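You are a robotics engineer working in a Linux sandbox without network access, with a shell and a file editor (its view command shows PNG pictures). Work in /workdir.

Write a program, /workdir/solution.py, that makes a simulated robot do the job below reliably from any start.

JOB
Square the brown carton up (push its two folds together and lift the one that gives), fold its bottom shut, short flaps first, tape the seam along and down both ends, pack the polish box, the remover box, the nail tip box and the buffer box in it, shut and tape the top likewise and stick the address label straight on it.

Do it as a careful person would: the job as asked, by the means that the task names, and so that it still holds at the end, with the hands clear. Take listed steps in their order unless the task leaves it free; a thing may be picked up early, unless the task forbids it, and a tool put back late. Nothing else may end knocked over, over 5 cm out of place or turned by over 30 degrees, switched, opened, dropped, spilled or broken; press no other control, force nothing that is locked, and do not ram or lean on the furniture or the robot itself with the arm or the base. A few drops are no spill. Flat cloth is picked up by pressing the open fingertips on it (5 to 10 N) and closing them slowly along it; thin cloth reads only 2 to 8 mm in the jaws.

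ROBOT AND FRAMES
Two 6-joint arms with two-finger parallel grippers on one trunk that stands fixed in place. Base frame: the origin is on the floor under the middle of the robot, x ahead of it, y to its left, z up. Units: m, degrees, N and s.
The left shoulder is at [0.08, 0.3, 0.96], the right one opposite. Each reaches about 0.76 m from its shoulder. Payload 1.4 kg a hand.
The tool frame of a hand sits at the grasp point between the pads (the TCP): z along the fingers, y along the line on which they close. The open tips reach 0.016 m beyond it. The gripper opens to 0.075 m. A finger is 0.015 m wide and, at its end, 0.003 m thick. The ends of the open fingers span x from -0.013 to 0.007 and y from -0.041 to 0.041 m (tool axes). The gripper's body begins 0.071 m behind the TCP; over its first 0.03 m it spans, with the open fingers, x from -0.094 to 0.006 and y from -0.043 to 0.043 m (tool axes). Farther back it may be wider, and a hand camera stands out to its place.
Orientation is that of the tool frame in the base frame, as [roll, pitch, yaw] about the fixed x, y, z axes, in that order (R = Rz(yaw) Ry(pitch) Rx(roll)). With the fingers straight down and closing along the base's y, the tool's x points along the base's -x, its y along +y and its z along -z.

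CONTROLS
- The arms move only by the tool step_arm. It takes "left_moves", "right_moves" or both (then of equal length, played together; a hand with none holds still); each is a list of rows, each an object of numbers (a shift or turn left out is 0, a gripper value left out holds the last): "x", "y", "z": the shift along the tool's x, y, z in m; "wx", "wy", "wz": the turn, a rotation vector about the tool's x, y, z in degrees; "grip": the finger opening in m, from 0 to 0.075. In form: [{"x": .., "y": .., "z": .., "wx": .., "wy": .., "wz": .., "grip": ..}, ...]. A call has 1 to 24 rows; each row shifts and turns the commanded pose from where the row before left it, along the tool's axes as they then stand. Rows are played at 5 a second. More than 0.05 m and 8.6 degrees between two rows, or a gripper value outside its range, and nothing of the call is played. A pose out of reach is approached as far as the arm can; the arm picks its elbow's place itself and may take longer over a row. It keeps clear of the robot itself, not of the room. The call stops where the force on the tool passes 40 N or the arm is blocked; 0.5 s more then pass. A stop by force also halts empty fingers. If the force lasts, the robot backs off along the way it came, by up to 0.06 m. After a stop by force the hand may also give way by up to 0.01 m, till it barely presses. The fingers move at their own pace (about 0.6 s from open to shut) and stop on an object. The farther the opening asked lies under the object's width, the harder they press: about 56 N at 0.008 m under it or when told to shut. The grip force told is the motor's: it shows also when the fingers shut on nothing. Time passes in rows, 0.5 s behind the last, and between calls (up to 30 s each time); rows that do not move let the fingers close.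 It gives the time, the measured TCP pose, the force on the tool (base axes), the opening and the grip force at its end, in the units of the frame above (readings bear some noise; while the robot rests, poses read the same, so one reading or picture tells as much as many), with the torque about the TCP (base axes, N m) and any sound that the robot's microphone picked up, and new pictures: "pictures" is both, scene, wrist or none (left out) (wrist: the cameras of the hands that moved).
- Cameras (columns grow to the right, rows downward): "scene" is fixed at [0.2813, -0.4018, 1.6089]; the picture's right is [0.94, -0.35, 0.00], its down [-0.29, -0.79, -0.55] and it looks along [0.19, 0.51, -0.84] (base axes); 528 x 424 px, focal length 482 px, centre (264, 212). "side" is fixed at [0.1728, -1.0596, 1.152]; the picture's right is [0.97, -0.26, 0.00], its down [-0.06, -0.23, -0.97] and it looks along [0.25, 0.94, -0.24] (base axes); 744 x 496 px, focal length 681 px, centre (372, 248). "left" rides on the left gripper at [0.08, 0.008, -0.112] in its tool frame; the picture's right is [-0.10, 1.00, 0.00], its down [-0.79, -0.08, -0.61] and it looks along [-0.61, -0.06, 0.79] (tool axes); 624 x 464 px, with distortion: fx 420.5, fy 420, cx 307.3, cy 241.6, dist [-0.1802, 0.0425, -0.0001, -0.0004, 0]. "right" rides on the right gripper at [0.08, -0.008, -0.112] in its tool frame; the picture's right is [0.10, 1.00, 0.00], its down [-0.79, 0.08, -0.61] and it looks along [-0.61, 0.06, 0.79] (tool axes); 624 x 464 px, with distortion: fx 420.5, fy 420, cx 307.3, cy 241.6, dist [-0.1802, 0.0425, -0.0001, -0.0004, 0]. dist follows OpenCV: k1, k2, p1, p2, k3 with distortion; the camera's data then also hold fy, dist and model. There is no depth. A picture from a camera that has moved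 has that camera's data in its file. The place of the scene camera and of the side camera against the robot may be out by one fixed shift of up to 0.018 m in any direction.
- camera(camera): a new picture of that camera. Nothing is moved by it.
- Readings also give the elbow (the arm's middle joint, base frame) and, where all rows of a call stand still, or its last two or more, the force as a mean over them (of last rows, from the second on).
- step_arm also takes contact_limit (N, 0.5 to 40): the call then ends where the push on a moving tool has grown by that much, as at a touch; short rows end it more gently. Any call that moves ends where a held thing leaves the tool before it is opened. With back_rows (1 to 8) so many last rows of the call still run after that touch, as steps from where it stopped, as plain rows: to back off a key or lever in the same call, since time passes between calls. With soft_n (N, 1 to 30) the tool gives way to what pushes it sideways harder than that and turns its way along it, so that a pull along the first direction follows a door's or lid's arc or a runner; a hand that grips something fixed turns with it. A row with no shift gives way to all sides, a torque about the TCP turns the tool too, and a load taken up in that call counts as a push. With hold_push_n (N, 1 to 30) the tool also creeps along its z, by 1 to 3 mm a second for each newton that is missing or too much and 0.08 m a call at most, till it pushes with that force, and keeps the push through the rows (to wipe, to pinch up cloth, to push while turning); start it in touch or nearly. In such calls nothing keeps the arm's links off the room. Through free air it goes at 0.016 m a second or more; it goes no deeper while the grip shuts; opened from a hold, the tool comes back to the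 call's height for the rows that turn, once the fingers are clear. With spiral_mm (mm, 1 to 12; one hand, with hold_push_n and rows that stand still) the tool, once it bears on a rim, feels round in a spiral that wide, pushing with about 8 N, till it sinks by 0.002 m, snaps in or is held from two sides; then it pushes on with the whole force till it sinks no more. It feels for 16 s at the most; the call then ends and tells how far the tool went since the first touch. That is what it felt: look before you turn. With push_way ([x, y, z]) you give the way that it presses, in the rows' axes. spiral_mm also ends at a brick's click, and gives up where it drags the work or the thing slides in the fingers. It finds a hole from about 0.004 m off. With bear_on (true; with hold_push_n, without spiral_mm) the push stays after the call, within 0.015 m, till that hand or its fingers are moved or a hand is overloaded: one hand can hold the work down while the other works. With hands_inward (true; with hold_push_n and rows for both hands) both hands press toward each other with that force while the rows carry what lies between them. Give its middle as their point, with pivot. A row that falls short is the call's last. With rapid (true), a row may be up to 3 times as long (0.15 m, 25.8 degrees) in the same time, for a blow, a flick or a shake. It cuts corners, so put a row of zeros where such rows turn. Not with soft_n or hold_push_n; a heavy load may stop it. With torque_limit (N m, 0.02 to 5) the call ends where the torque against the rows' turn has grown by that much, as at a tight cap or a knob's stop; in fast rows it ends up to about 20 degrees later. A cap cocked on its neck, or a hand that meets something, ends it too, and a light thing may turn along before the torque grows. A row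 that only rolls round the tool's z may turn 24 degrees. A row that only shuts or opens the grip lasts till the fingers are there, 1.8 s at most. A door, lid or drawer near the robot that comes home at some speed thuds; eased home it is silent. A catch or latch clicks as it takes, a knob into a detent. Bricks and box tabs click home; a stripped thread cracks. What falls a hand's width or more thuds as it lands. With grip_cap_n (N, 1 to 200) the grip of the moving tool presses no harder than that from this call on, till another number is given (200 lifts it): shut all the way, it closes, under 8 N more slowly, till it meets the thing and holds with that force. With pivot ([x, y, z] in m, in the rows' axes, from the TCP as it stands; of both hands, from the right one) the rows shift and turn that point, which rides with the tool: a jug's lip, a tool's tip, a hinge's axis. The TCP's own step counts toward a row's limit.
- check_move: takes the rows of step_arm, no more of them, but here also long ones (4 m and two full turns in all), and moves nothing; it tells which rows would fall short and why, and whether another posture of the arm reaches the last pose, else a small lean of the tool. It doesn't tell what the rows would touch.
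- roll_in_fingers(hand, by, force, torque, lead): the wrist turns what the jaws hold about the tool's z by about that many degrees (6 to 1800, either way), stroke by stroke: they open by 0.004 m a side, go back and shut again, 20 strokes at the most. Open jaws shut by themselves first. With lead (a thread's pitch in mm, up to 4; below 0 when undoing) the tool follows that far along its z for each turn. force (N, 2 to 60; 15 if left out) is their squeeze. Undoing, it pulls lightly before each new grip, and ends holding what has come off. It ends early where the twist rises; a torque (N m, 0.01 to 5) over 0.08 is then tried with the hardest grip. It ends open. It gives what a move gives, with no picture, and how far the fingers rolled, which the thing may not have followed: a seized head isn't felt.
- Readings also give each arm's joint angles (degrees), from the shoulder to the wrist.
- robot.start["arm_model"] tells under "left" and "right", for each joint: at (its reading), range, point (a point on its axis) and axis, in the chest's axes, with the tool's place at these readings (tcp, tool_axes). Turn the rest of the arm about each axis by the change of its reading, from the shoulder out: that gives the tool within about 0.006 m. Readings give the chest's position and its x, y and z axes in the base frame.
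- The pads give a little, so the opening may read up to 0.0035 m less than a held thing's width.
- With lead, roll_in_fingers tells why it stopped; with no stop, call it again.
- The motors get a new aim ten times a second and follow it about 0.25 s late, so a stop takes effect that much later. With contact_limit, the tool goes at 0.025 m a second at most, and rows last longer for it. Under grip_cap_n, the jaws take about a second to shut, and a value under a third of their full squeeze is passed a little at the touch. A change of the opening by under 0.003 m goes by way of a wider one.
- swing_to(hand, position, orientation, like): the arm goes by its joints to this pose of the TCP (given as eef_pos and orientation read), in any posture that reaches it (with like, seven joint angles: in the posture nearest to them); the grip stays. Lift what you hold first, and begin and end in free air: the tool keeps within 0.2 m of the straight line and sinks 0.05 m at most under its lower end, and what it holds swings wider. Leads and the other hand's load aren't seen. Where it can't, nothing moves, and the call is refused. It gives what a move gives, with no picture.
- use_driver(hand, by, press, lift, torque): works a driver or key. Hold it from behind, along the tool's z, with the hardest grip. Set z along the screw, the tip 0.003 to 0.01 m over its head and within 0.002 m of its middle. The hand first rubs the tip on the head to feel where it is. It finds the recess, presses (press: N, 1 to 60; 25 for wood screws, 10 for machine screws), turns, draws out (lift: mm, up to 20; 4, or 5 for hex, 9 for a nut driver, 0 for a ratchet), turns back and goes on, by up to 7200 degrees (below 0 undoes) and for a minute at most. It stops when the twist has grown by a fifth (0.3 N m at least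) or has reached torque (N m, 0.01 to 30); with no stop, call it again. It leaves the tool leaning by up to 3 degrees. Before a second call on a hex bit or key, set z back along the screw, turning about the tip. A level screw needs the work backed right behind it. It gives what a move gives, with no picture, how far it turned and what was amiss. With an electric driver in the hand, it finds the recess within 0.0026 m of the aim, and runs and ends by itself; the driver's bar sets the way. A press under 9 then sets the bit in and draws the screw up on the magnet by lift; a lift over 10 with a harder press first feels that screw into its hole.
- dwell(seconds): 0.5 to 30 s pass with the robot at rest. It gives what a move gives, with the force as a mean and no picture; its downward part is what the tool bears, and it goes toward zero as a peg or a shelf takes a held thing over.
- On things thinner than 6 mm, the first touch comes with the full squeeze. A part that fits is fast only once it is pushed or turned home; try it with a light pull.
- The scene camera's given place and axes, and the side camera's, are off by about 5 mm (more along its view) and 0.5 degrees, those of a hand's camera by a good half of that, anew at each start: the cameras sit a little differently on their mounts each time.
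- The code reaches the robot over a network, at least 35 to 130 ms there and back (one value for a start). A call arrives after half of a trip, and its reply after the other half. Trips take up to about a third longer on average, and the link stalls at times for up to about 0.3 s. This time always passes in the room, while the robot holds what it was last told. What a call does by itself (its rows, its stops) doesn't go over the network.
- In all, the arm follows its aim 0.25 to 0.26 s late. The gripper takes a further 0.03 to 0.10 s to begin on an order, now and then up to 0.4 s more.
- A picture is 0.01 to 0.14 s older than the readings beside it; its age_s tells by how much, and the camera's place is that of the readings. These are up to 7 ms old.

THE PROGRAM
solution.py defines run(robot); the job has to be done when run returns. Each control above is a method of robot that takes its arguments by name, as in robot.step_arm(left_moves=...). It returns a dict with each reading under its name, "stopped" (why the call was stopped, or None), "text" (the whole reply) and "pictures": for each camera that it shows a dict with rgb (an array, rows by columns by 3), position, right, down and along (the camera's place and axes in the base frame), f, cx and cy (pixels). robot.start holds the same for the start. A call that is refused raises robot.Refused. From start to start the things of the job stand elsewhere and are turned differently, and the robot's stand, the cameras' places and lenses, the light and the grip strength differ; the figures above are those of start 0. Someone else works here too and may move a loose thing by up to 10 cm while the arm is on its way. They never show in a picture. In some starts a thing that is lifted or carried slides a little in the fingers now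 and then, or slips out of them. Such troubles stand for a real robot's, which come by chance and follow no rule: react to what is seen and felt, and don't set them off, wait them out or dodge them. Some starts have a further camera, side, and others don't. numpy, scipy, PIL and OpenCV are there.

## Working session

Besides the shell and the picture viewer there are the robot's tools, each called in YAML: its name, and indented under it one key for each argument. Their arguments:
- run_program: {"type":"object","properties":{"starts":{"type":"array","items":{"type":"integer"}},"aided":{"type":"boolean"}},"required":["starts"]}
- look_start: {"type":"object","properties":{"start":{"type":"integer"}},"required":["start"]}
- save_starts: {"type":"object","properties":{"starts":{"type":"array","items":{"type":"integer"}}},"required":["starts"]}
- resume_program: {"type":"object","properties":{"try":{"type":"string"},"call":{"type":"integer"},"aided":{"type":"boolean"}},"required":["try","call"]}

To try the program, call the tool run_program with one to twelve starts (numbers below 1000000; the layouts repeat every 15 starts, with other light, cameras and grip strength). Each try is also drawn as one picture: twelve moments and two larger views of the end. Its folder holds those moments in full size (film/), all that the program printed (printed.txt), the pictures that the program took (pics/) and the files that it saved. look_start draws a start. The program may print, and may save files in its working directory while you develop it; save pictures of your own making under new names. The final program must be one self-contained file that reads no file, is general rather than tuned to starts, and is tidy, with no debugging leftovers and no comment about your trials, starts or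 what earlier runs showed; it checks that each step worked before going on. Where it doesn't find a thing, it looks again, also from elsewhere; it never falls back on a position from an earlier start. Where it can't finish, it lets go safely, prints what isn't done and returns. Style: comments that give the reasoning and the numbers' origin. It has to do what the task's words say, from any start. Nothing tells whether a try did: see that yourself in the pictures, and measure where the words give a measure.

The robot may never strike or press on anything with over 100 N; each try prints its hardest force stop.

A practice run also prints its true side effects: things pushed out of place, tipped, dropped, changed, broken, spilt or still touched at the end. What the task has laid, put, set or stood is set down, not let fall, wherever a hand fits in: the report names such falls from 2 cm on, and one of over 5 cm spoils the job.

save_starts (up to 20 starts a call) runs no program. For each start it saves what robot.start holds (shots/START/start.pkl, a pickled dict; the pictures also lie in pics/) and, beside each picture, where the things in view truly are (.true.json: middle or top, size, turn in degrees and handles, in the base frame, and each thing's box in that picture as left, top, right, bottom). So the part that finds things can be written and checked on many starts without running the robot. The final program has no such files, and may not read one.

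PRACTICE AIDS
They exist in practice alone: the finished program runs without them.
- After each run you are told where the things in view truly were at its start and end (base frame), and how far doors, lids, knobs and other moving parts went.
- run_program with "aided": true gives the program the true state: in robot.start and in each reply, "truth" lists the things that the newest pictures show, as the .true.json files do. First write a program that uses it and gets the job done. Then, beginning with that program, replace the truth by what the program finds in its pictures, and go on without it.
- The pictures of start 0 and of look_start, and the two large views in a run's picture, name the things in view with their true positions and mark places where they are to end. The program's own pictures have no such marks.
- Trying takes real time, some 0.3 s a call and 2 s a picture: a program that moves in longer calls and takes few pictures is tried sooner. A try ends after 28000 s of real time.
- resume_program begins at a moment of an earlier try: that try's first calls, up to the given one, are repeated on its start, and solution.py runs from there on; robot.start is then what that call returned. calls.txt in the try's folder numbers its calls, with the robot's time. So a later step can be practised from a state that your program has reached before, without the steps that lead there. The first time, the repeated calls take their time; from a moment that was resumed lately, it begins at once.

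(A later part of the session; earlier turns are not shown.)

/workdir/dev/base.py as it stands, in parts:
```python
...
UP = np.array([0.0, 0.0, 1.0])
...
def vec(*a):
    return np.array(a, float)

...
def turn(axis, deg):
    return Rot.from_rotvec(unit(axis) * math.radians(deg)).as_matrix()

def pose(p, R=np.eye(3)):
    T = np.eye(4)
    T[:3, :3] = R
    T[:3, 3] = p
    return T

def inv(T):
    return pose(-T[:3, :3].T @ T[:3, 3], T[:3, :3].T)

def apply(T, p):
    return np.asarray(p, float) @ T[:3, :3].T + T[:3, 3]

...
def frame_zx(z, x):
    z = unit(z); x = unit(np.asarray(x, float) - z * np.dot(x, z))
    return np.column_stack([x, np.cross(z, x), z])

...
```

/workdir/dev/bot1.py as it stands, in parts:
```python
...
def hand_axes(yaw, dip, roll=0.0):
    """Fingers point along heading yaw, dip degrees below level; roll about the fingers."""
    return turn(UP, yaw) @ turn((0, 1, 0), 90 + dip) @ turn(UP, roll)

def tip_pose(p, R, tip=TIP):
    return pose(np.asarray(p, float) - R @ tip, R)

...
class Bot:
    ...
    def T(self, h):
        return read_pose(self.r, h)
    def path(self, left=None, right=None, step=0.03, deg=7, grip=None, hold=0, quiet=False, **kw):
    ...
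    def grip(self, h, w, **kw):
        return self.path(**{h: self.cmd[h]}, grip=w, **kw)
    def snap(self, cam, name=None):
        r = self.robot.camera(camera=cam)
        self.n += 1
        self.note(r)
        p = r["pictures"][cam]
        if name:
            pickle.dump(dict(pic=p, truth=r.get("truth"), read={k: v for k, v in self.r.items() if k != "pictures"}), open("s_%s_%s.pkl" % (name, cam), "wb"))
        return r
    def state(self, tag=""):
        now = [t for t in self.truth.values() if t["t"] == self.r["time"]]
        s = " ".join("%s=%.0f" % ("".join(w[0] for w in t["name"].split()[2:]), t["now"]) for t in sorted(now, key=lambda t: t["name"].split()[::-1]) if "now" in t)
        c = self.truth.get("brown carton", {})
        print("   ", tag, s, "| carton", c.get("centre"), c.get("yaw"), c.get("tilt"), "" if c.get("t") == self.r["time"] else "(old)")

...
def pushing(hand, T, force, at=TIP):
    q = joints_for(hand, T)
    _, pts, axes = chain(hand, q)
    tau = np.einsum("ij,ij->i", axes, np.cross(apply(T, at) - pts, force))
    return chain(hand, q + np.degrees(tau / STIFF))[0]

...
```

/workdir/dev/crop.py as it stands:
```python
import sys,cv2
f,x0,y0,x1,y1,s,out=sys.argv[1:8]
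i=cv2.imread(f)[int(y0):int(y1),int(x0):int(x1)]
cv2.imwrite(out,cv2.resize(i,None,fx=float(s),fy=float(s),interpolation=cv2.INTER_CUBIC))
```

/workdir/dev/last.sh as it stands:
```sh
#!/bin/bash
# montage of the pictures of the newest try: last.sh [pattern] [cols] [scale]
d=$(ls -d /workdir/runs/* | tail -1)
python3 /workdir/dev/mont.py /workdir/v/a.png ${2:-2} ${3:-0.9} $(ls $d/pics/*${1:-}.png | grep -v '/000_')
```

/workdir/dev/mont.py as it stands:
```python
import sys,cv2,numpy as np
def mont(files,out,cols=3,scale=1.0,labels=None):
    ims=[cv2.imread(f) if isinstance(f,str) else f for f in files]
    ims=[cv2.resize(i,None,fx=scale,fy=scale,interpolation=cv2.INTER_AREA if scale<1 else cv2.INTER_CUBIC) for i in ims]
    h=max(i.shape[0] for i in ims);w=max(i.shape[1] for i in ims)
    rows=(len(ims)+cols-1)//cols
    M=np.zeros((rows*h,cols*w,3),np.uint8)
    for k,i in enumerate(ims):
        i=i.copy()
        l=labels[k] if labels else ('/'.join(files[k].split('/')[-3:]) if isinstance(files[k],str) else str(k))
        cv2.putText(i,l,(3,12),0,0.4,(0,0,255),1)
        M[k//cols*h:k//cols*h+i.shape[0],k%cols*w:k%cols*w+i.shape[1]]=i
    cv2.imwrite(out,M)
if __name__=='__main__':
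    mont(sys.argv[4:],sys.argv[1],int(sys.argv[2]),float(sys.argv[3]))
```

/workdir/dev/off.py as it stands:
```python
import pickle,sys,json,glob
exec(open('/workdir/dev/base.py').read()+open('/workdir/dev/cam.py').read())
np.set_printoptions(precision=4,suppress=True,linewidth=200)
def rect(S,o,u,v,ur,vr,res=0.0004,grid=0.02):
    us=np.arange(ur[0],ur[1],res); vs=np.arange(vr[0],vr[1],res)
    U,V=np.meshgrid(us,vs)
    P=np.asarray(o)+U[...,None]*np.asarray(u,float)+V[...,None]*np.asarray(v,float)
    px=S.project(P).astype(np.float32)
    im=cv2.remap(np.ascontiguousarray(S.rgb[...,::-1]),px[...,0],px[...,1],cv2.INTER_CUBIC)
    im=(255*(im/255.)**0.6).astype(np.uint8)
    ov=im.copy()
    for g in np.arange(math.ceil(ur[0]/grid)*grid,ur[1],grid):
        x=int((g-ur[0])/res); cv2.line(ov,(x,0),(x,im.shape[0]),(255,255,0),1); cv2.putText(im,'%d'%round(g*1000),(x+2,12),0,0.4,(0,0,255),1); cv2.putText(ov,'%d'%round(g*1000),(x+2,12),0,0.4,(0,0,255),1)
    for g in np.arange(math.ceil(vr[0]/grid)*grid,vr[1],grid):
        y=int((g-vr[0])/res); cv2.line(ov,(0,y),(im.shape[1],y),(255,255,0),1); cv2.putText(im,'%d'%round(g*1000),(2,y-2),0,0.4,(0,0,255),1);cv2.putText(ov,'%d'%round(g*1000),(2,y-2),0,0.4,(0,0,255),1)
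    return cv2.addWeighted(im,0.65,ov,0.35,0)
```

resume_program:
  try: "013_start0"
  call: 15
  aided: true

```text
start 0: the program ran to its end; ended at 38 s after 12 calls; force stops 0; side effects: order gun is still touched; order left bottom is still touched; picture: runs/014_start0/film.png
truly, at the start (base frame, m): brown carton middle [0.474, 0.01, 0.742], turned -90.0 degrees; polish box middle [0.404, 0.431, 0.763], turned -95.0 degrees; brown carton inside top [0.432, 0.01, 0.818], turned -90.0 degrees; remover box middle [0.486, 0.424, 0.765], turned -95.0 degrees; nail tip box middle [0.394, 0.309, 0.757], turned -95.0 degrees; buffer box middle [0.476, 0.302, 0.759], turned -95.0 degrees; address label middle [0.59, 0.341, 0.821], turned -95.0 degrees; brown carton front bottom flap middle [0.388, 0.01, 0.742], turned to 0.0 degrees (shut 90.0, open 0.0); brown carton left bottom flap middle [0.392, 0.04, 0.748], turned to 0.0 degrees (shut 90.0, open 0.0); brown carton back bottom flap middle [0.388, -0.14, 0.751], turned to 0.0 degrees (shut 90.0, open 0.0); brown carton right bottom flap middle [0.392, -0.17, 0.744], turned to -0.0 degrees (shut 90.0, open 0.0); brown carton left wall middle [0.474, 0.04, 0.748], turned to 2.0 degrees (shut 90.0, open 0.0); brown carton back wall middle [0.475, -0.14, 0.751], turned to 178.0 degrees (shut 90.0, open 0.0); brown carton right wall middle [0.475, -0.17, 0.744], turned to 2.0 degrees (shut 90.0, open 0.0); green work board middle [0.524, 0.366, 0.743], turned -95.0 degrees; brown carton left top flap middle [0.557, 0.04, 0.748], turned to 0.0 degrees (shut 90.0, open 0.0)
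truly, at the end (base frame, m): brown carton middle [0.474, 0.01, 0.742], turned -90.0 degrees; polish box middle [0.404, 0.431, 0.763], turned -95.0 degrees; brown carton inside top [0.432, 0.01, 0.818], turned -90.0 degrees; remover box middle [0.486, 0.424, 0.765], turned -95.0 degrees; nail tip box middle [0.394, 0.309, 0.757], turned -95.0 degrees; buffer box middle [0.476, 0.302, 0.759], turned -95.0 degrees; address label middle [0.59, 0.341, 0.821], turned -95.0 degrees; brown carton left wall middle [0.474, 0.04, 0.748], turned to 2.0 degrees (shut 90.0, open 0.0); brown carton left bottom flap middle [0.392, 0.04, 0.748], turned to 0.4 degrees (shut 90.0, open 0.0); brown carton front bottom flap middle [0.388, 0.01, 0.742], turned to 0.0 degrees (shut 90.0, open 0.0); red tape gun middle [0.377, -0.153, 0.946], turned -8.0 degrees; brown carton left top flap middle [0.557, 0.04, 0.748], turned to 0.0 degrees (shut 90.0, open 0.0); brown carton front top flap middle [0.561, 0.01, 0.742], turned to 0.0 degrees (shut 90.0, open 0.0); brown carton back wall middle [0.474, -0.14, 0.751], turned to 178.0 degrees (shut 90.0, open 0.0); brown carton back bottom flap middle [0.388, -0.14, 0.751], turned to 0.0 degrees (shut 90.0, open 0.0); brown carton right wall middle [0.474, -0.17, 0.744], turned to 2.0 degrees (shut 90.0, open 0.0)
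truly, parts that move: brown carton front bottom flap turns from 90 (shut) to 0 (open) degrees: 0 at the start, 0 to 0 on the way, 0 at the end; brown carton left bottom flap turns from 90 (shut) to 0 (open) degrees: 0 at the start, 0 to 0.4 on the way, 0.4 at the end; brown carton back bottom flap turns from 90 (shut) to 0 (open) degrees: 0 at the start, 0 to 0 on the way, 0 at the end; brown carton right bottom flap turns from 90 (shut) to 0 (open) degrees: -0 at the start, -0 to -0 on the way, -0 at the end; brown carton left wall turns from 90 (shut) to 0 (open) degrees: 2 at the start, 2 to 2 on the way, 2 at the end; brown carton back wall turns from 90 (shut) to 0 (open) degrees: 178 at the start, 178 to 178 on the way, 178 at the end; brown carton right wall turns from 90 (shut) to 0 (open) degrees: 2 at the start, 2 to 2 on the way, 2 at the end; brown carton left top flap turns from 90 (shut) to 0 (open) degrees: 0 at the start, 0 to 0 on the way, 0 at the end
39] err [2. 2. 5.] 1.8d F [2.1, -1.0, 0.6] w 0.0217  
pull roller [ 0.5238 -0.1574  0.7673] [1.92, -0.2, 0.19] [0.07, -0.3, 0.01] [0.747, 1.068] [0.484, -0.147, 0.908] [[0.413, -0.144, 0.971]] ['red tape gun']
#4 R t=29 tip [ 0.417 -0.138  0.938] err [3. 2. 4.] 2.2d F [1.3, -1.6, 1.9] w 0.0217  
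pull roller [ 0.5014 -0.1572  0.7669] [1.35, -0.91, 1.24] [-0.08, -0.32, -0.1] [0.747, 1.067] [0.461, -0.147, 0.907] [[0.39, -0.144, 0.97]] ['red tape gun']
#5 R t=31 tip [ 0.39  -0.139  0.939] err [2. 2. 4.] 2.0d F [1.2, -1.0, 0.4] w 0.0217  
pull roller [ 0.4744 -0.1577  0.7671] [1.83, -0.47, 0.45] [0.02, -0.24, -0.02] [0.747, 1.068] [0.434, -0.147, 0.907] [[0.363, -0.144, 0.97]] ['red tape gun']
#8 R t=33 tip [ 0.368 -0.142  0.947] err [-5. -1. -6.] 2.9d F [0.1, -0.9, -3.2] w 0.0217  
lift roller [ 0.4376 -0.1644  0.7698] [1.34, -0.33, -3.55] [0.04, 0.15, 0.0] [0.747, 1.075] [0.409, -0.152, 0.911] [[0.343, -0.146, 0.98]] ['red tape gun']
#9 R t=36 tip [ 0.352 -0.141  0.963] err [ -5.  -0. -10.] 4.2d F [-0.3, 0.6, -3.9] w 0.0217  
lift roller [ 0.4183 -0.1665  0.7849] [0.26, -0.05, -4.75] [0.03, 0.27, -0.01] [0.761, 1.091] [0.392, -0.153, 0.926] [[0.329, -0.146, 0.996]] ['red tape gun']
#10 R t=38 tip [ 0.338 -0.142  0.983] err [ -5.  -1. -10.] 4.4d F [1.2, 0.3, -4.2] w 0.0217  
lift roller [ 0.4029 -0.1678  0.8047] [0.42, 0.02, -4.65] [-0.01, 0.27, 0.01] [0.781, 1.11] [0.377, -0.153, 0.946] [[0.313, -0.146, 1.016]] ['red tape gun']
time: 38.1
left_eef_pos: [0.4473, 0.0247, 0.768]
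left_orientation: [-179.7, 15.1, 120.2]
left_ft_force: [-0.5, 0.8, 3.1]
left_mean force: [0.27, 0.83, 2.8]
left_wrist_torque: [-0.07, 0.08, -0.02]
left_gripper_width: 0.075
left_grasp_force: 0.1
left_joint angles: [35.3, 52.7, 0.0, 76.5, 37.2, 83.5, -23.8]
left_elbow: [0.2498, 0.1659, 1.1199]
right_eef_pos: [0.3314, -0.1528, 0.9936]
right_orientation: [142.3, -35.4, 113.1]
right_ft_force: [1.2, 0.3, -4.2]
right_mean force: [0.42, 0.02, -4.65]
right_wrist_torque: [-0.01, 0.27, 0.01]
right_gripper_width: 0.0217
right_grasp_force: 56.1
right_joint angles: [1.1, -17.3, 0.0, 138.0, 27.7, 49.2, 92.5]
right_elbow: [0.002, -0.301, 1.2099]
right joints allow a turn about the tool's z of: [20.0, -220.0]
chest position: [-0.0001, 0.0002, 0.9599]
chest axes: [[1.0, 0.0, 0.0], [0.0, 1.0, 0.0], [0.0, 0.0, 1.0]]
{'name': 'red tape gun', 'centre': [0.377, -0.153, 0.946], 'size': [0.307, 0.125, 0.058], 'yaw': -8.0, 'tilt': 86, 'foot_top_z': [0.781, 1.11], 'handles': [[0.313, -0.146, 1.016]], 't': 38.1}
```

```bash
cd /workdir; head -5 runs/014_start0/printed.txt; bash dev/last.sh "" 2 1.0
```

```text
#1 R t=22 tip [ 0.49  -0.14   0.939] err [1. 0. 5.] 1.2d F [0.0, 0.5, 1.7] w 0.0217  
press roller [ 0.5712 -0.1587  0.7662] [-0.5, 0.18, 1.89] [-0.02, -0.2, -0.07] [0.747, 1.068] [0.532, -0.146, 0.908] [[0.462, -0.144, 0.972]] ['red tape gun']
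#2 R t=24 tip [ 0.466 -0.139  0.939] err [3. 1. 5.] 1.7d F [1.5, 0.4, -0.7] w 0.0217  
pull roller [ 0.5493 -0.1573  0.767 ] [1.72, -0.48, -0.08] [0.08, -0.23, 0.02] [0.747, 1.068] [0.51, -0.147, 0.907] [[0.439, -0.144, 0.971]] ['red tape gun']
#3 R t=26 tip [ 0.44  -0.139  0.939] err [2. 2. 5.] 1.8d F [2.1, -1.0, 0.6] w 0.0217  
```

View /workdir/v/a.png

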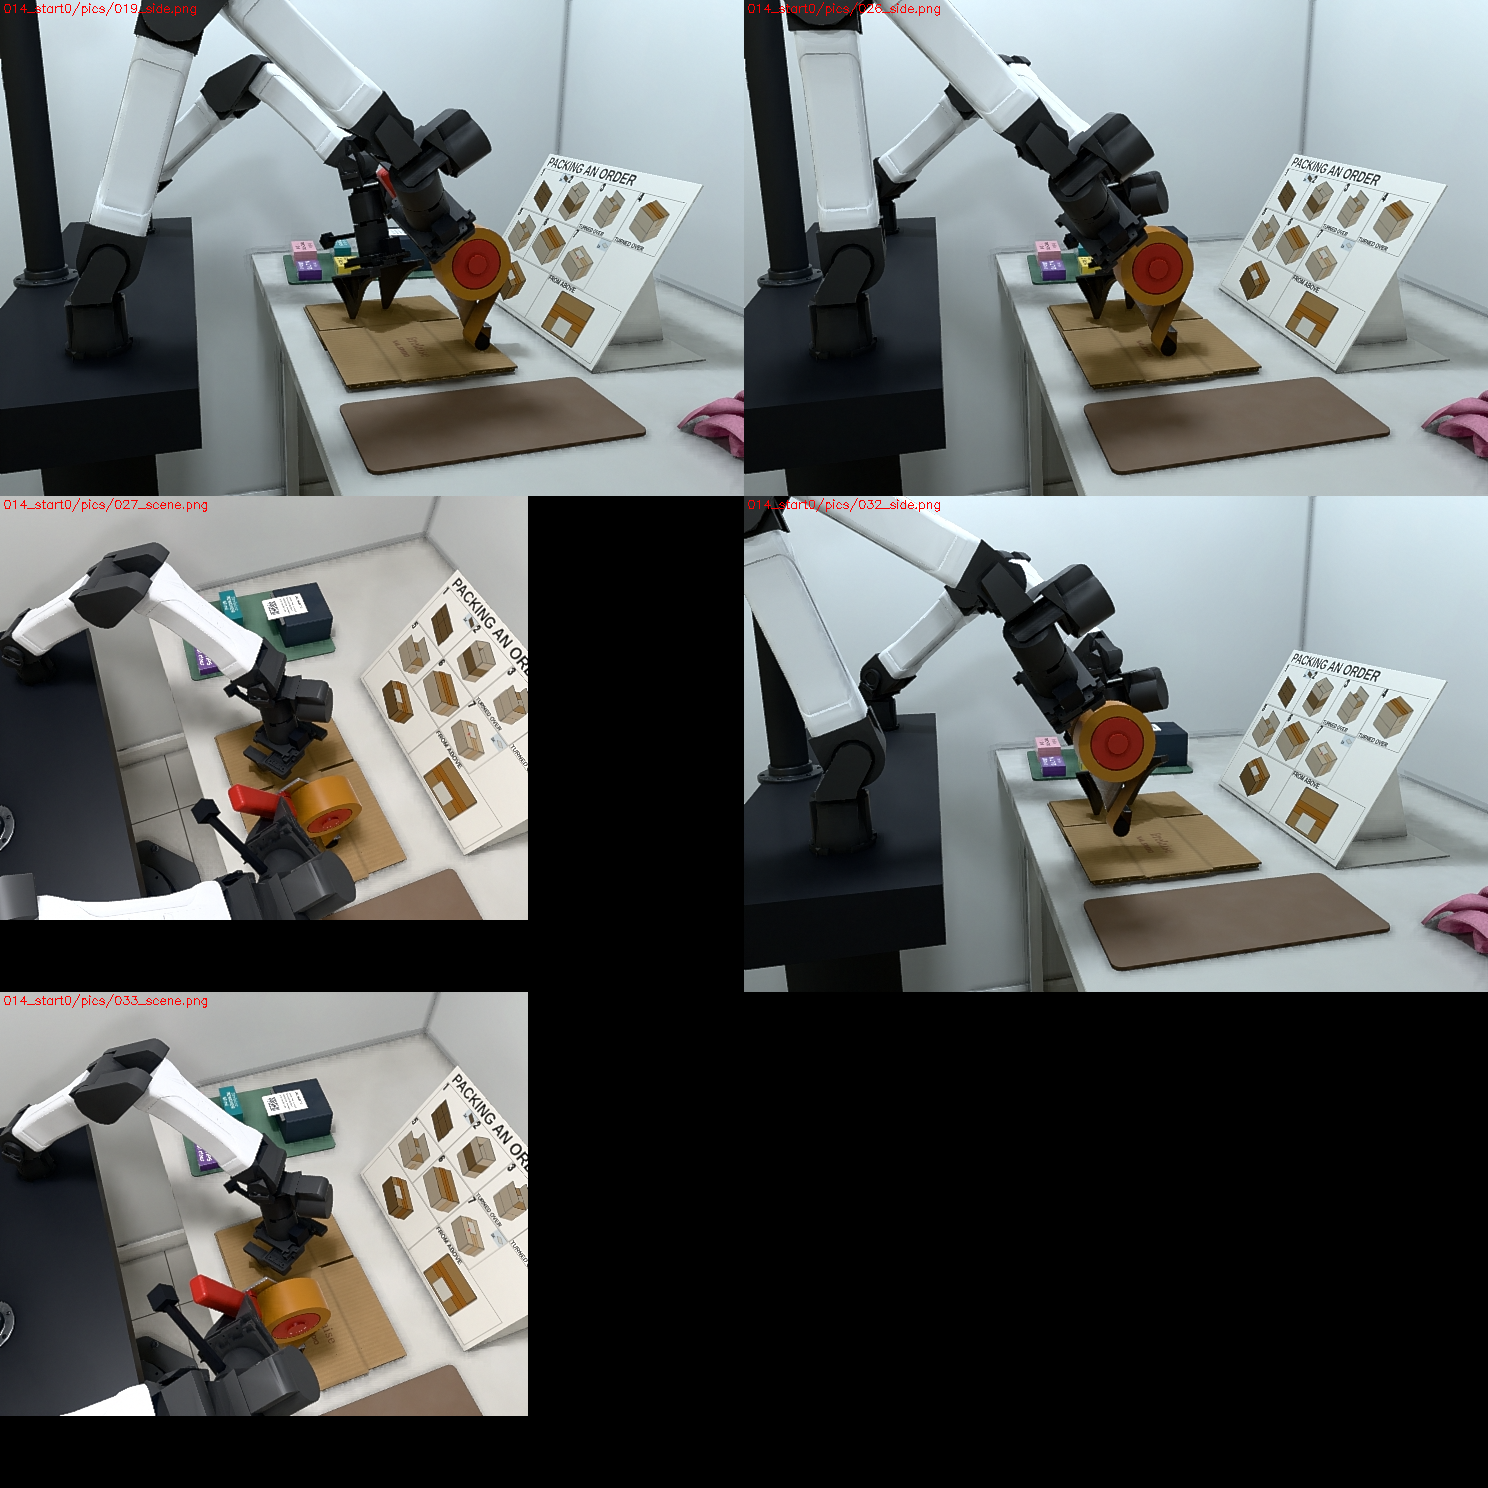

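```bash
cd /workdir; python3 dev/crop.py runs/014_start0/pics/032_side.png 300 180 460 360 6 v/b.png; ls v; ls runs/014_start0
```

```text
a.png
b.png
c.png
d.png
e.png
calls.txt
film
film.png
pics
printed.txt
solution.py
```

View /workdir/v/b.png

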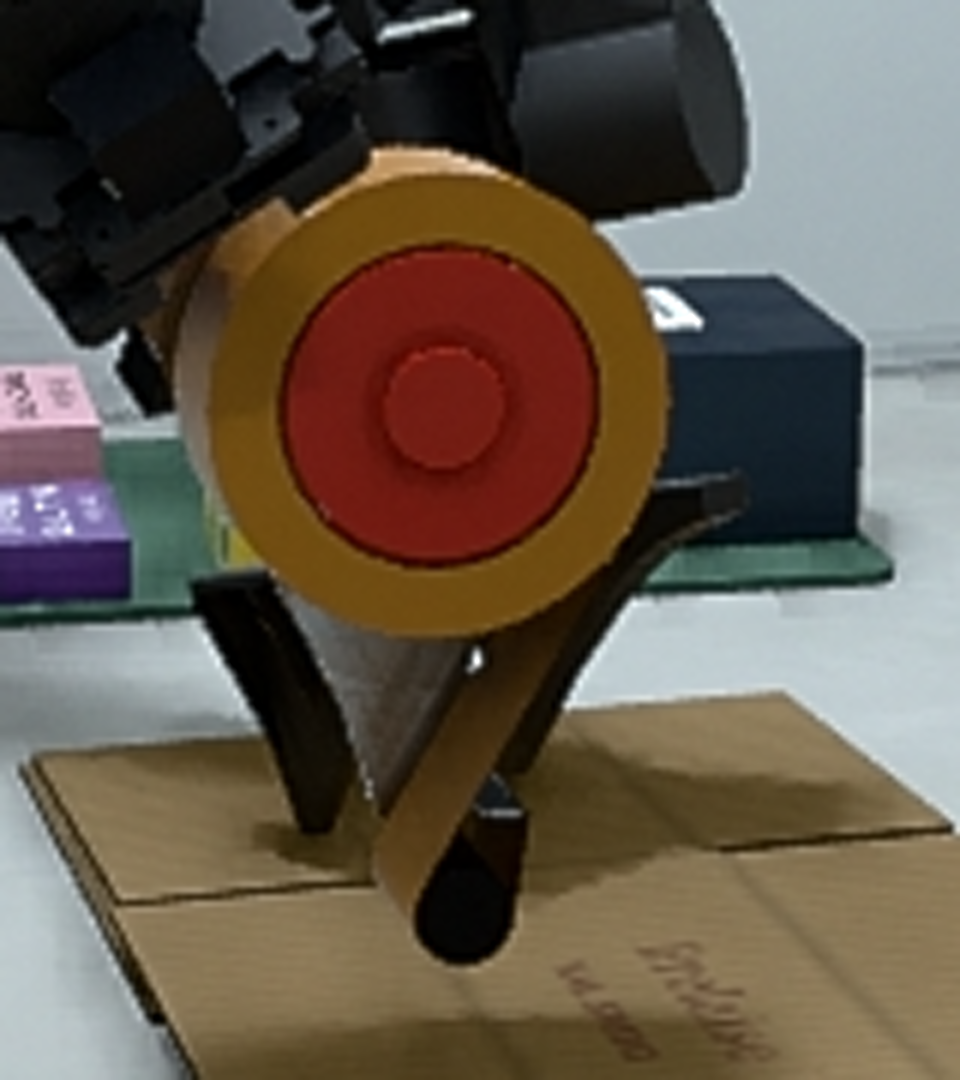

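```bash
cd /workdir; cat > dev/e4.py <<'EOF'

ROLLER = vec(0.235, -0.032, 0)
def gun_pose(p, heading, phi):
    d = turn(UP, heading)[:, 0]
    g = -(math.cos(math.radians(phi)) * UP + math.sin(math.radians(phi)) * d)
    R = frame_zx(np.cross(UP, d), g)
    return tip_pose(p, R, ROLLER)

def run(robot):
    b = Bot(robot)
    G0 = pose((0.39, -0.372, 0.775))
    T0 = pose((0.425, -0.372, 0.772), hand_axes(0, 45))
    H = inv(G0) @ T0
    RT = apply(inv(H), ROLLER)
    def G(x, y, z, phi, f=0): return pushing("right", gun_pose((x, y, z), 180, phi) @ H, vec(0, 0, -f), RT)
    def show(t):
        print(t, "roller", apply(b.T("right") @ inv(H), ROLLER), b.r.get("right_mean force"), b.truth["red tape gun"]["foot_top_z"], b.truth["red tape gun"]["centre"], b.truth["red tape gun"]["tilt"], b.truth["brown carton"]["centre"], [k for k in b.truth if "tape" in k], b.r.get("sound"))
    b.path(right=G(0.57, -0.158, 0.766, 35, 12), hold=5, step=0.004, quiet=True); show("press")
    b.path(right=G(0.50, -0.158, 0.766, 35, 12), hold=3, step=0.004, quiet=True); show("pull")
    b.snap("side")
    b.path(right=G(0.50, -0.158, 0.81, 35), left=tip_pose((0.4, 0.2, 0.9), hand_axes(-60, 75)), quiet=True)
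    b.path(left=tip_pose((0.42, 0.2, 0.88), hand_axes(-70, 35)), quiet=True)
    b.path(right=G(0.50, 0.035, 0.81, 35), quiet=True); show("over")
    b.path(right=G(0.50, 0.035, 0.766, 35, 5), hold=5, step=0.005, quiet=True); show("press")
    b.path(right=G(0.44, 0.035, 0.766, 35, 5), hold=3, step=0.004, quiet=True); show("pull")
    b.snap("side"); b.snap("left")
    b.path(right=G(0.42, 0.035, 0.82, 35, 0), hold=3, step=0.004, quiet=True); show("pull")
    b.snap("side"); b.snap("left")
EOF
cat dev/base.py dev/cam.py dev/bot1.py dev/e4.py > solution.py
```

```text
(no output)
```

resume_program:
  try: "013_start0"
  call: 15
  aided: true

```text
start 0: the program ran to its end; ended at 44 s after 13 calls; force stops 0; side effects: order gun is still touched; picture: runs/015_start0/film.png
truly, at the start (base frame, m): brown carton middle [0.474, 0.01, 0.742], turned -90.0 degrees; polish box middle [0.404, 0.431, 0.763], turned -95.0 degrees; brown carton inside top [0.432, 0.01, 0.818], turned -90.0 degrees; remover box middle [0.486, 0.424, 0.765], turned -95.0 degrees; nail tip box middle [0.394, 0.309, 0.757], turned -95.0 degrees; buffer box middle [0.476, 0.302, 0.759], turned -95.0 degrees; address label middle [0.59, 0.341, 0.821], turned -95.0 degrees; brown carton front bottom flap middle [0.388, 0.01, 0.742], turned to 0.0 degrees (shut 90.0, open 0.0); brown carton left bottom flap middle [0.392, 0.04, 0.748], turned to 0.0 degrees (shut 90.0, open 0.0); brown carton back bottom flap middle [0.388, -0.14, 0.751], turned to 0.0 degrees (shut 90.0, open 0.0); brown carton right bottom flap middle [0.392, -0.17, 0.744], turned to -0.0 degrees (shut 90.0, open 0.0); brown carton left wall middle [0.474, 0.04, 0.748], turned to 2.0 degrees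 (shut 90.0, open 0.0); brown carton back wall middle [0.475, -0.14, 0.751], turned to 178.0 degrees (shut 90.0, open 0.0); brown carton right wall middle [0.475, -0.17, 0.744], turned to 2.0 degrees (shut 90.0, open 0.0); green work board middle [0.524, 0.366, 0.743], turned -95.0 degrees; brown carton left top flap middle [0.557, 0.04, 0.748], turned to 0.0 degrees (shut 90.0, open 0.0)
truly, at the end (base frame, m): brown carton middle [0.474, 0.01, 0.742], turned -90.0 degrees; polish box middle [0.404, 0.431, 0.763], turned -95.0 degrees; brown carton inside top [0.432, 0.01, 0.818], turned -90.0 degrees; remover box middle [0.486, 0.424, 0.765], turned -95.0 degrees; nail tip box middle [0.394, 0.309, 0.757], turned -95.0 degrees; buffer box middle [0.476, 0.302, 0.759], turned -95.0 degrees; address label middle [0.59, 0.341, 0.821], turned -95.0 degrees; red tape gun middle [0.415, 0.036, 0.987], turned 0.0 degrees; brown carton left bottom flap middle [0.392, 0.04, 0.748], turned to 0.3 degrees (shut 90.0, open 0.0); brown carton left wall middle [0.474, 0.04, 0.748], turned to 2.0 degrees (shut 90.0, open 0.0); green work board middle [0.524, 0.366, 0.743], turned -95.0 degrees; brown carton front bottom flap middle [0.388, 0.01, 0.742], turned to 0.0 degrees (shut 90.0, open 0.0); brown carton left top flap middle [0.557, 0.04, 0.748], turned to 0.0 degrees (shut 90.0, open 0.0); label feeder middle [0.628, 0.338, 0.783], turned -95.0 degrees; brown carton front top flap middle [0.561, 0.01, 0.742], turned to 0.1 degrees (shut 90.0, open 0.0); brown carton back bottom flap middle [0.388, -0.14, 0.751], turned to 0.0 degrees (shut 90.0, open 0.0)
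truly, parts that move: brown carton front bottom flap turns from 90 (shut) to 0 (open) degrees: 0 at the start, 0 to 0 on the way, 0 at the end; brown carton left bottom flap turns from 90 (shut) to 0 (open) degrees: 0 at the start, 0 to 0.3 on the way, 0.3 at the end; brown carton back bottom flap turns from 90 (shut) to 0 (open) degrees: 0 at the start, 0 to 0 on the way, 0 at the end; brown carton right bottom flap turns from 90 (shut) to 0 (open) degrees: -0 at the start, -0 to -0 on the way, -0 at the end; brown carton left wall turns from 90 (shut) to 0 (open) degrees: 2 at the start, 2 to 2 on the way, 2 at the end; brown carton back wall turns from 90 (shut) to 0 (open) degrees: 178 at the start, 178 to 178 on the way, 178 at the end; brown carton right wall turns from 90 (shut) to 0 (open) degrees: 2 at the start, 2 to 2 on the way, 2 at the end; brown carton left top flap turns from 90 (shut) to 0 (open) degrees: 0 at the start, 0 to 0 on the way, 0 at the end
press roller [ 0.5639 -0.161   0.7599] [-1.84, -0.12, 10.87] [0.746, 1.068] [0.531, -0.15, 0.907] 89 [0.474, 0.01, 0.742] ['red tape gun'] None
pull roller [ 0.4991 -0.1644  0.7607] [1.14, -0.22, 7.65] [0.747, 1.066] [0.463, -0.152, 0.907] 89 [0.474, 0.01, 0.742] ['red tape gun'] None
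  !! reach right [23. 18. 13.  9.  6.  3. -0.] [ 32.0949  11.2479 118.2369  -0.6414  67.4465 118.1172]
over roller [0.4811 0.021  0.791 ] None [0.77, 1.098] [0.452, 0.036, 0.934] 87 [0.474, 0.01, 0.742] ['red tape gun'] None
  !! reach right [-0. -0. -0. -0. -0. -1. -1. -1. -1. -1. -1. -1. -1. -1. -1. -1. -1. -1. -1.] [ 32.0949  16.8259 123.6764  -5.7539  68.075  119.0777]
press roller [0.4751 0.0138 0.77  ] None [0.748, 1.078] [0.449, 0.032, 0.913] 86 [0.474, 0.01, 0.742] ['red tape gun'] None
  !! reach right [-1. -2. -2. -2. -2. -3. -3. -3. -3. -4. -4. -4. -4. -5. -5. -5. -5. -5.] [ 38.0507   7.355  136.0035  -9.9029  72.4918 122.9986]
pull roller [0.4533 0.009  0.7671] None [0.745, 1.075] [0.429, 0.027, 0.91] 86 [0.474, 0.01, 0.742] ['red tape gun'] None
  !! reach right [-5. -5. -5. -5. -5. -5. -5. -5. -5. -5. -5. -5. -5. -5. -5. -5. -6. -6. -6. -6. -6. -6. -6.] [ 40.4724  -3.539  132.1203  -1.5397  74.0585 123.5704]
pull roller [0.4538 0.0272 0.8469] [0.53, -0.05, -4.19] [0.827, 1.148] [0.415, 0.036, 0.987] 89 [0.474, 0.01, 0.742] ['red tape gun'] None
```

```bash
cd /workdir; bash dev/last.sh "" 2 0.9
```

```text
(no output)
```

View /workdir/v/a.png

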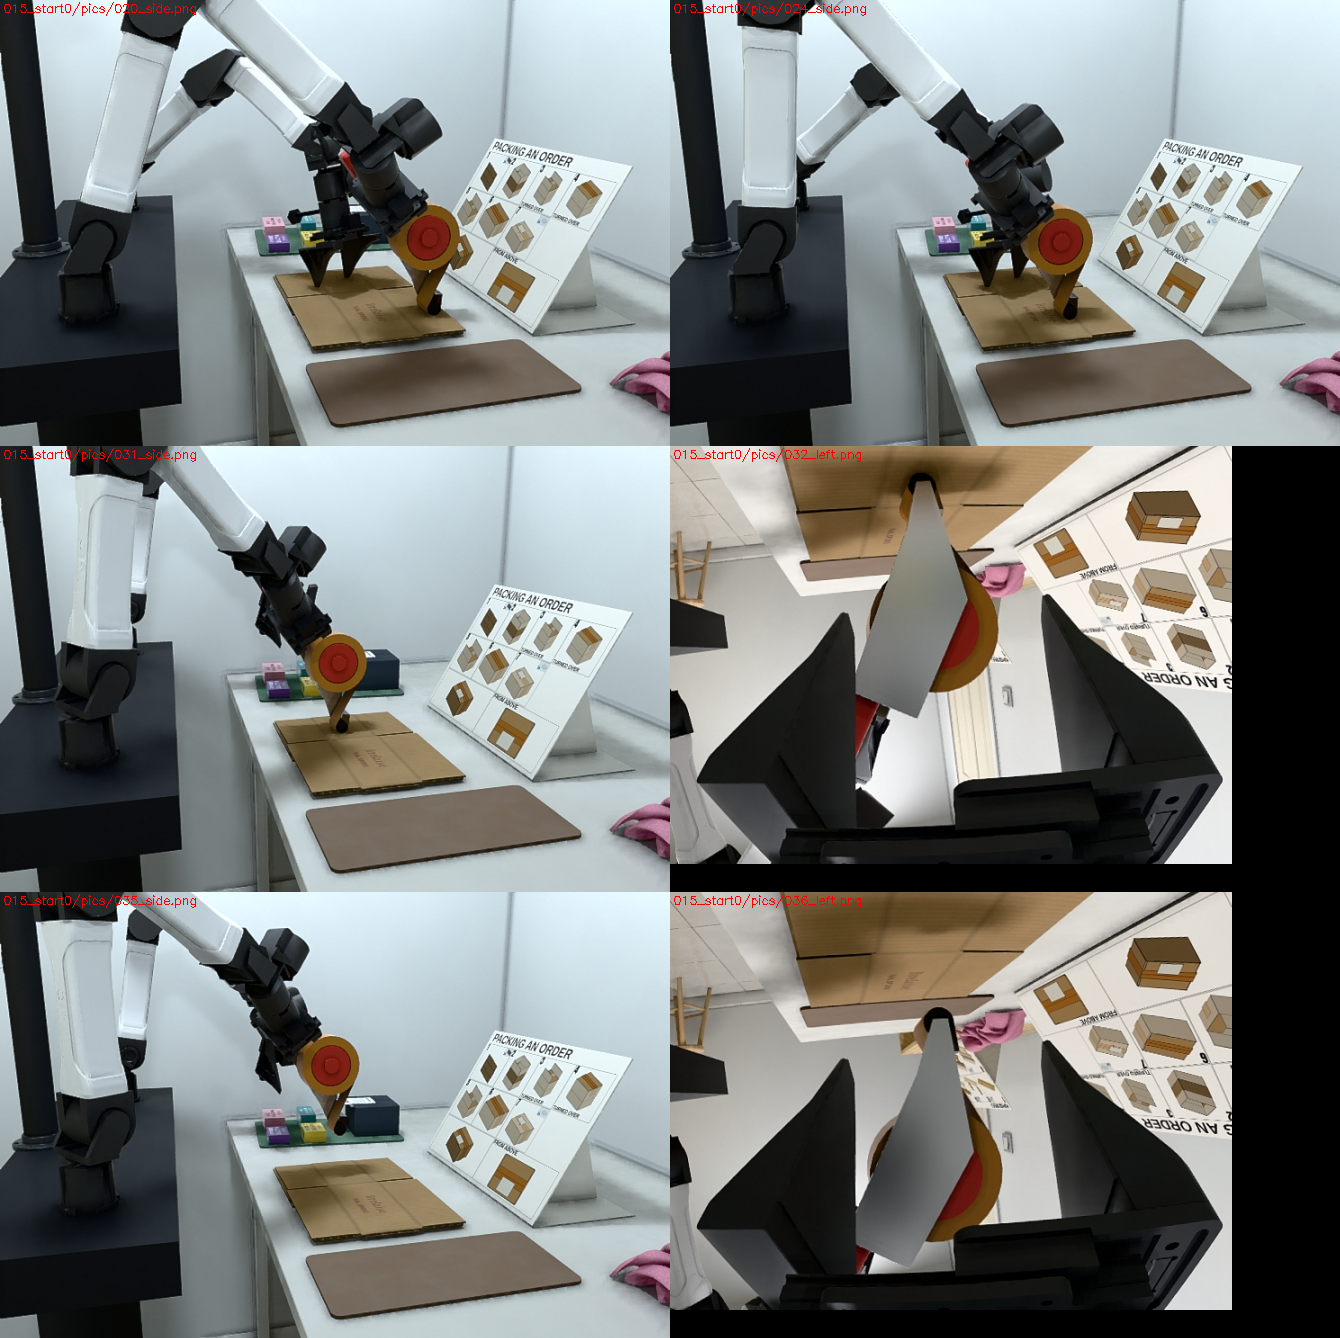

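```bash
cd /workdir
cat > dev/lay.py <<'EOF'
exec(open('/workdir/dev/off.py').read())
def truth(n):
    d={}
    for f in glob.glob('/workdir/shots/%d/pics/*.true.json'%n):
        j=json.load(open(f))
        for t in (j if isinstance(j,list) else j.get('things',j.get('truth'))): d[t['name']]=t
    return d
if __name__=='__main__':
    ims=[]
    for n in range(15):
        d=truth(n)
        if n<5: d={**truth(n+15),**d}
        im=np.full((330,450,3),255,np.uint8)
        def P(x,y): return (int(225-y*300),int(315-x*300))
        for k,t in d.items():
            if 'carton ' in k: continue
            c=t['centre'];s=t['size'];R=turn(UP,t.get('yaw',0))
            a,b=s[0]/2,s[1]/2
            pts=[(-a,-b),(a,-b),(a,b),(-a,b)]
            if k=='brown carton': pts=[(-.105,-.123),(.255,-.123),(.255,.123),(-.105,.123)]
            q=[P(*(vec(*c)+R@vec(u,v,0))[:2]) for u,v in pts]
            cv2.polylines(im,[np.array(q)],True,(0,0,255) if 'gun' in k else (0,120,200) if 'carton' in k else (0,0,0),1)
        for y in(-.3,.3): cv2.circle(im,P(.06,y),12,(0,0,0),1)
        for x in (.2,.4,.6): cv2.line(im,P(x,.7),P(x,-.7),(220,220,220),1)
        cv2.line(im,P(0,0),P(1,0),(220,220,220),1)
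        cv2.putText(im,str(n),(5,40),0,0.8,(0,0,0),2)
        ims.append(im)
        print(n,*[(k[:9],d[k]['centre'][:2],d[k].get('yaw')) for k in('brown carton','leaflet','red tape gun') if k in d])
    ims.append(ims[0]*0)
    cv2.imwrite('/workdir/v/a.png',np.vstack([np.hstack(ims[i:i+4]) for i in range(0,16,4)]))
EOF
python3 dev/lay.py
```

```text
0 ('brown car', [0.474, 0.01], -90.0)
1 ('brown car', [0.499, -0.104], -88.0)
2 ('brown car', [0.525, -0.09], -90.0)
3 ('brown car', [0.328, -0.053], -78.0)
4 ('brown car', [0.455, -0.071], -72.0)
5 ('brown car', [0.482, -0.076], -98.0)
6 ('brown car', [0.379, -0.102], -99.0)
7 ('brown car', [0.502, -0.121], -67.0)
8 ('brown car', [0.408, -0.027], -79.0)
9 ('brown car', [0.441, -0.099], -98.0)
10
11 ('brown car', [0.425, -0.09], -90.0)
12 ('brown car', [0.471, -0.102], -112.0)
13 ('brown car', [0.424, -0.13], -104.0)
14 ('brown car', [0.509, -0.017], -106.0)
```

View /workdir/v/a.png

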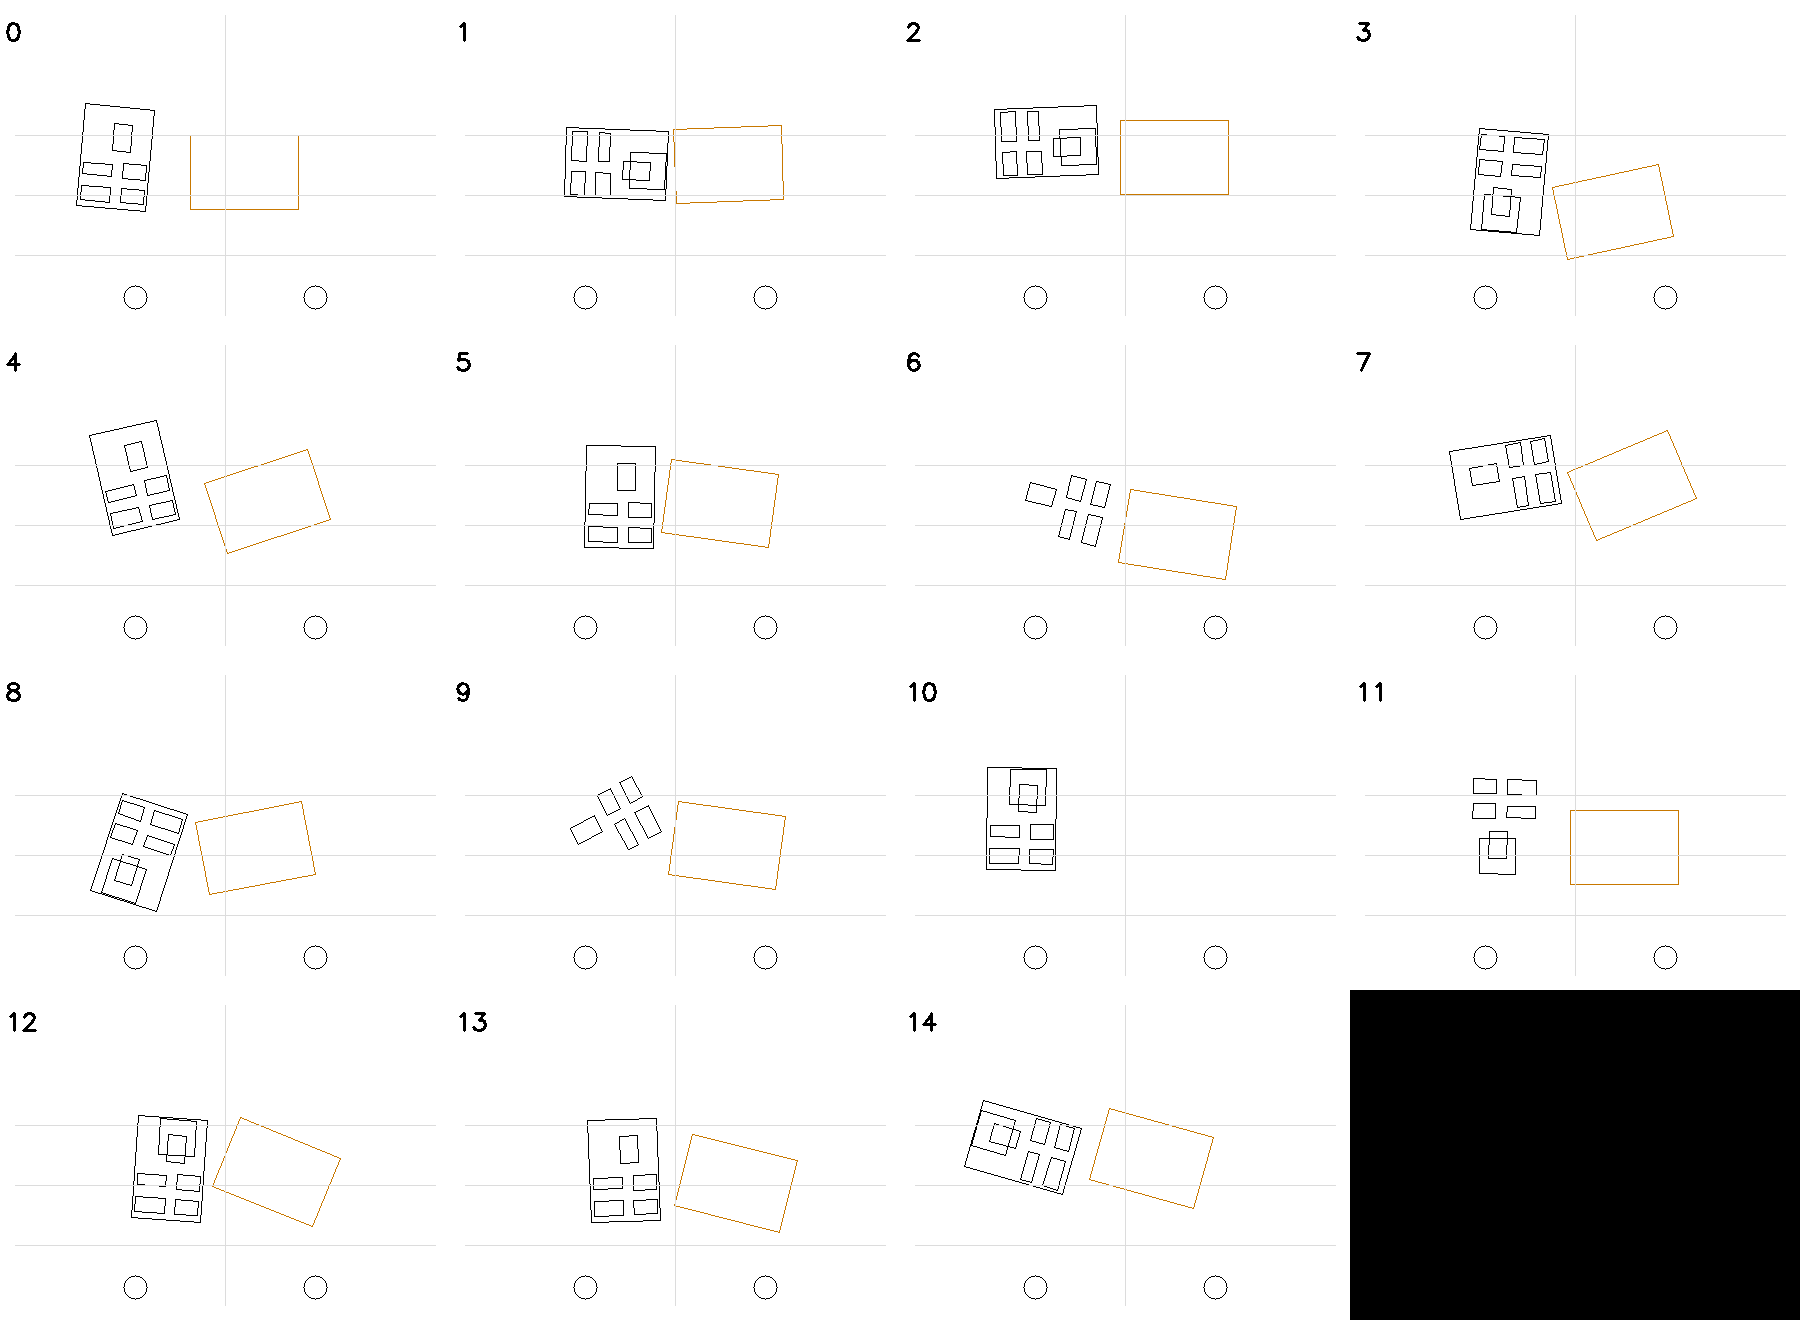

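```bash
cd /workdir; tail -3 runs/012_start0/calls.txt; cat > dev/e5.py <<'EOF'

ROLLER = vec(0.235, -0.032, 0)
def run(robot):
    b = Bot(robot)
    def up(T, z): return pose(T[:3, 3] + UP * z, T[:3, :3])
    def sh(T, *d): return pose(T[:3, 3] + vec(*d), T[:3, :3])
    b.path(left=sh(b.T("left"), 0, 0.06, 0.02), right=sh(b.T("right"), 0, -0.03, 0.08), quiet=True)
    b.path(left=[up(b.cmd["left"], 0.18), tip_pose((0.472, -0.087, 0.92), hand_axes(-50, 70))], grip=0.075, quiet=True)
    b.state()
    for k, t in b.truth.items():
        if "carton" in k: print(t)
    b.path(left=tip_pose((0.472, -0.087, 0.87), hand_axes(-50, 70)), contact_limit=5, step=0.004)
    b.path(left=pushing("left", b.T("left"), vec(0, 0, -14)), hold=2); b.state()
    hinge = vec(0.472 - 0.044, -0.087 - 0.105 - 0.005, 0.83)
    def F(a, r=0.055): 
        a = math.radians(a)
        return tip_pose(hinge + r * vec(-math.cos(a), math.sin(a), 0) + 0.004 * vec(-math.sin(a), -math.cos(a), 0), hand_axes(30, 35))
    b.path(right=[up(F(-45), 0.1), F(-45)], quiet=True)
    prev = -45
    for top in (30, 60, 90, 120, 140):
        b.path(right=[F(a) for a in np.linspace(prev, top, 6)], step=0.012, hold=3, quiet=True); b.state("at %d %s" % (top, b.r["right_mean force"]))
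        prev = top - 70
        b.path(right=[F(a) for a in np.linspace(top, prev, 6)], step=0.012, hold=3, quiet=True); b.state("rel %s" % b.r["right_mean force"])
    b.snap("side")
    b.path(right=[sh(b.cmd["right"], -0.02, -0.1, 0.05), up(pose((0.425, -0.372, 0.772), hand_axes(0, 80)), 0.1)], grip=0.06, quiet=True)
    T0 = pose((0.425, -0.372, 0.772), hand_axes(0, 80))
    b.path(right=T0, step=0.015)
    b.grip("right", 0.0)
    b.path(right=up(T0, 0.05), step=0.01, hold=3); print(b.truth["red tape gun"])
    b.snap("side")
EOF
cat dev/base.py dev/cam.py dev/bot1.py dev/e5.py > solution.py
```

```text
39 73.6 s camera
40 84.2 s dwell
41 94.7 s dwell
```

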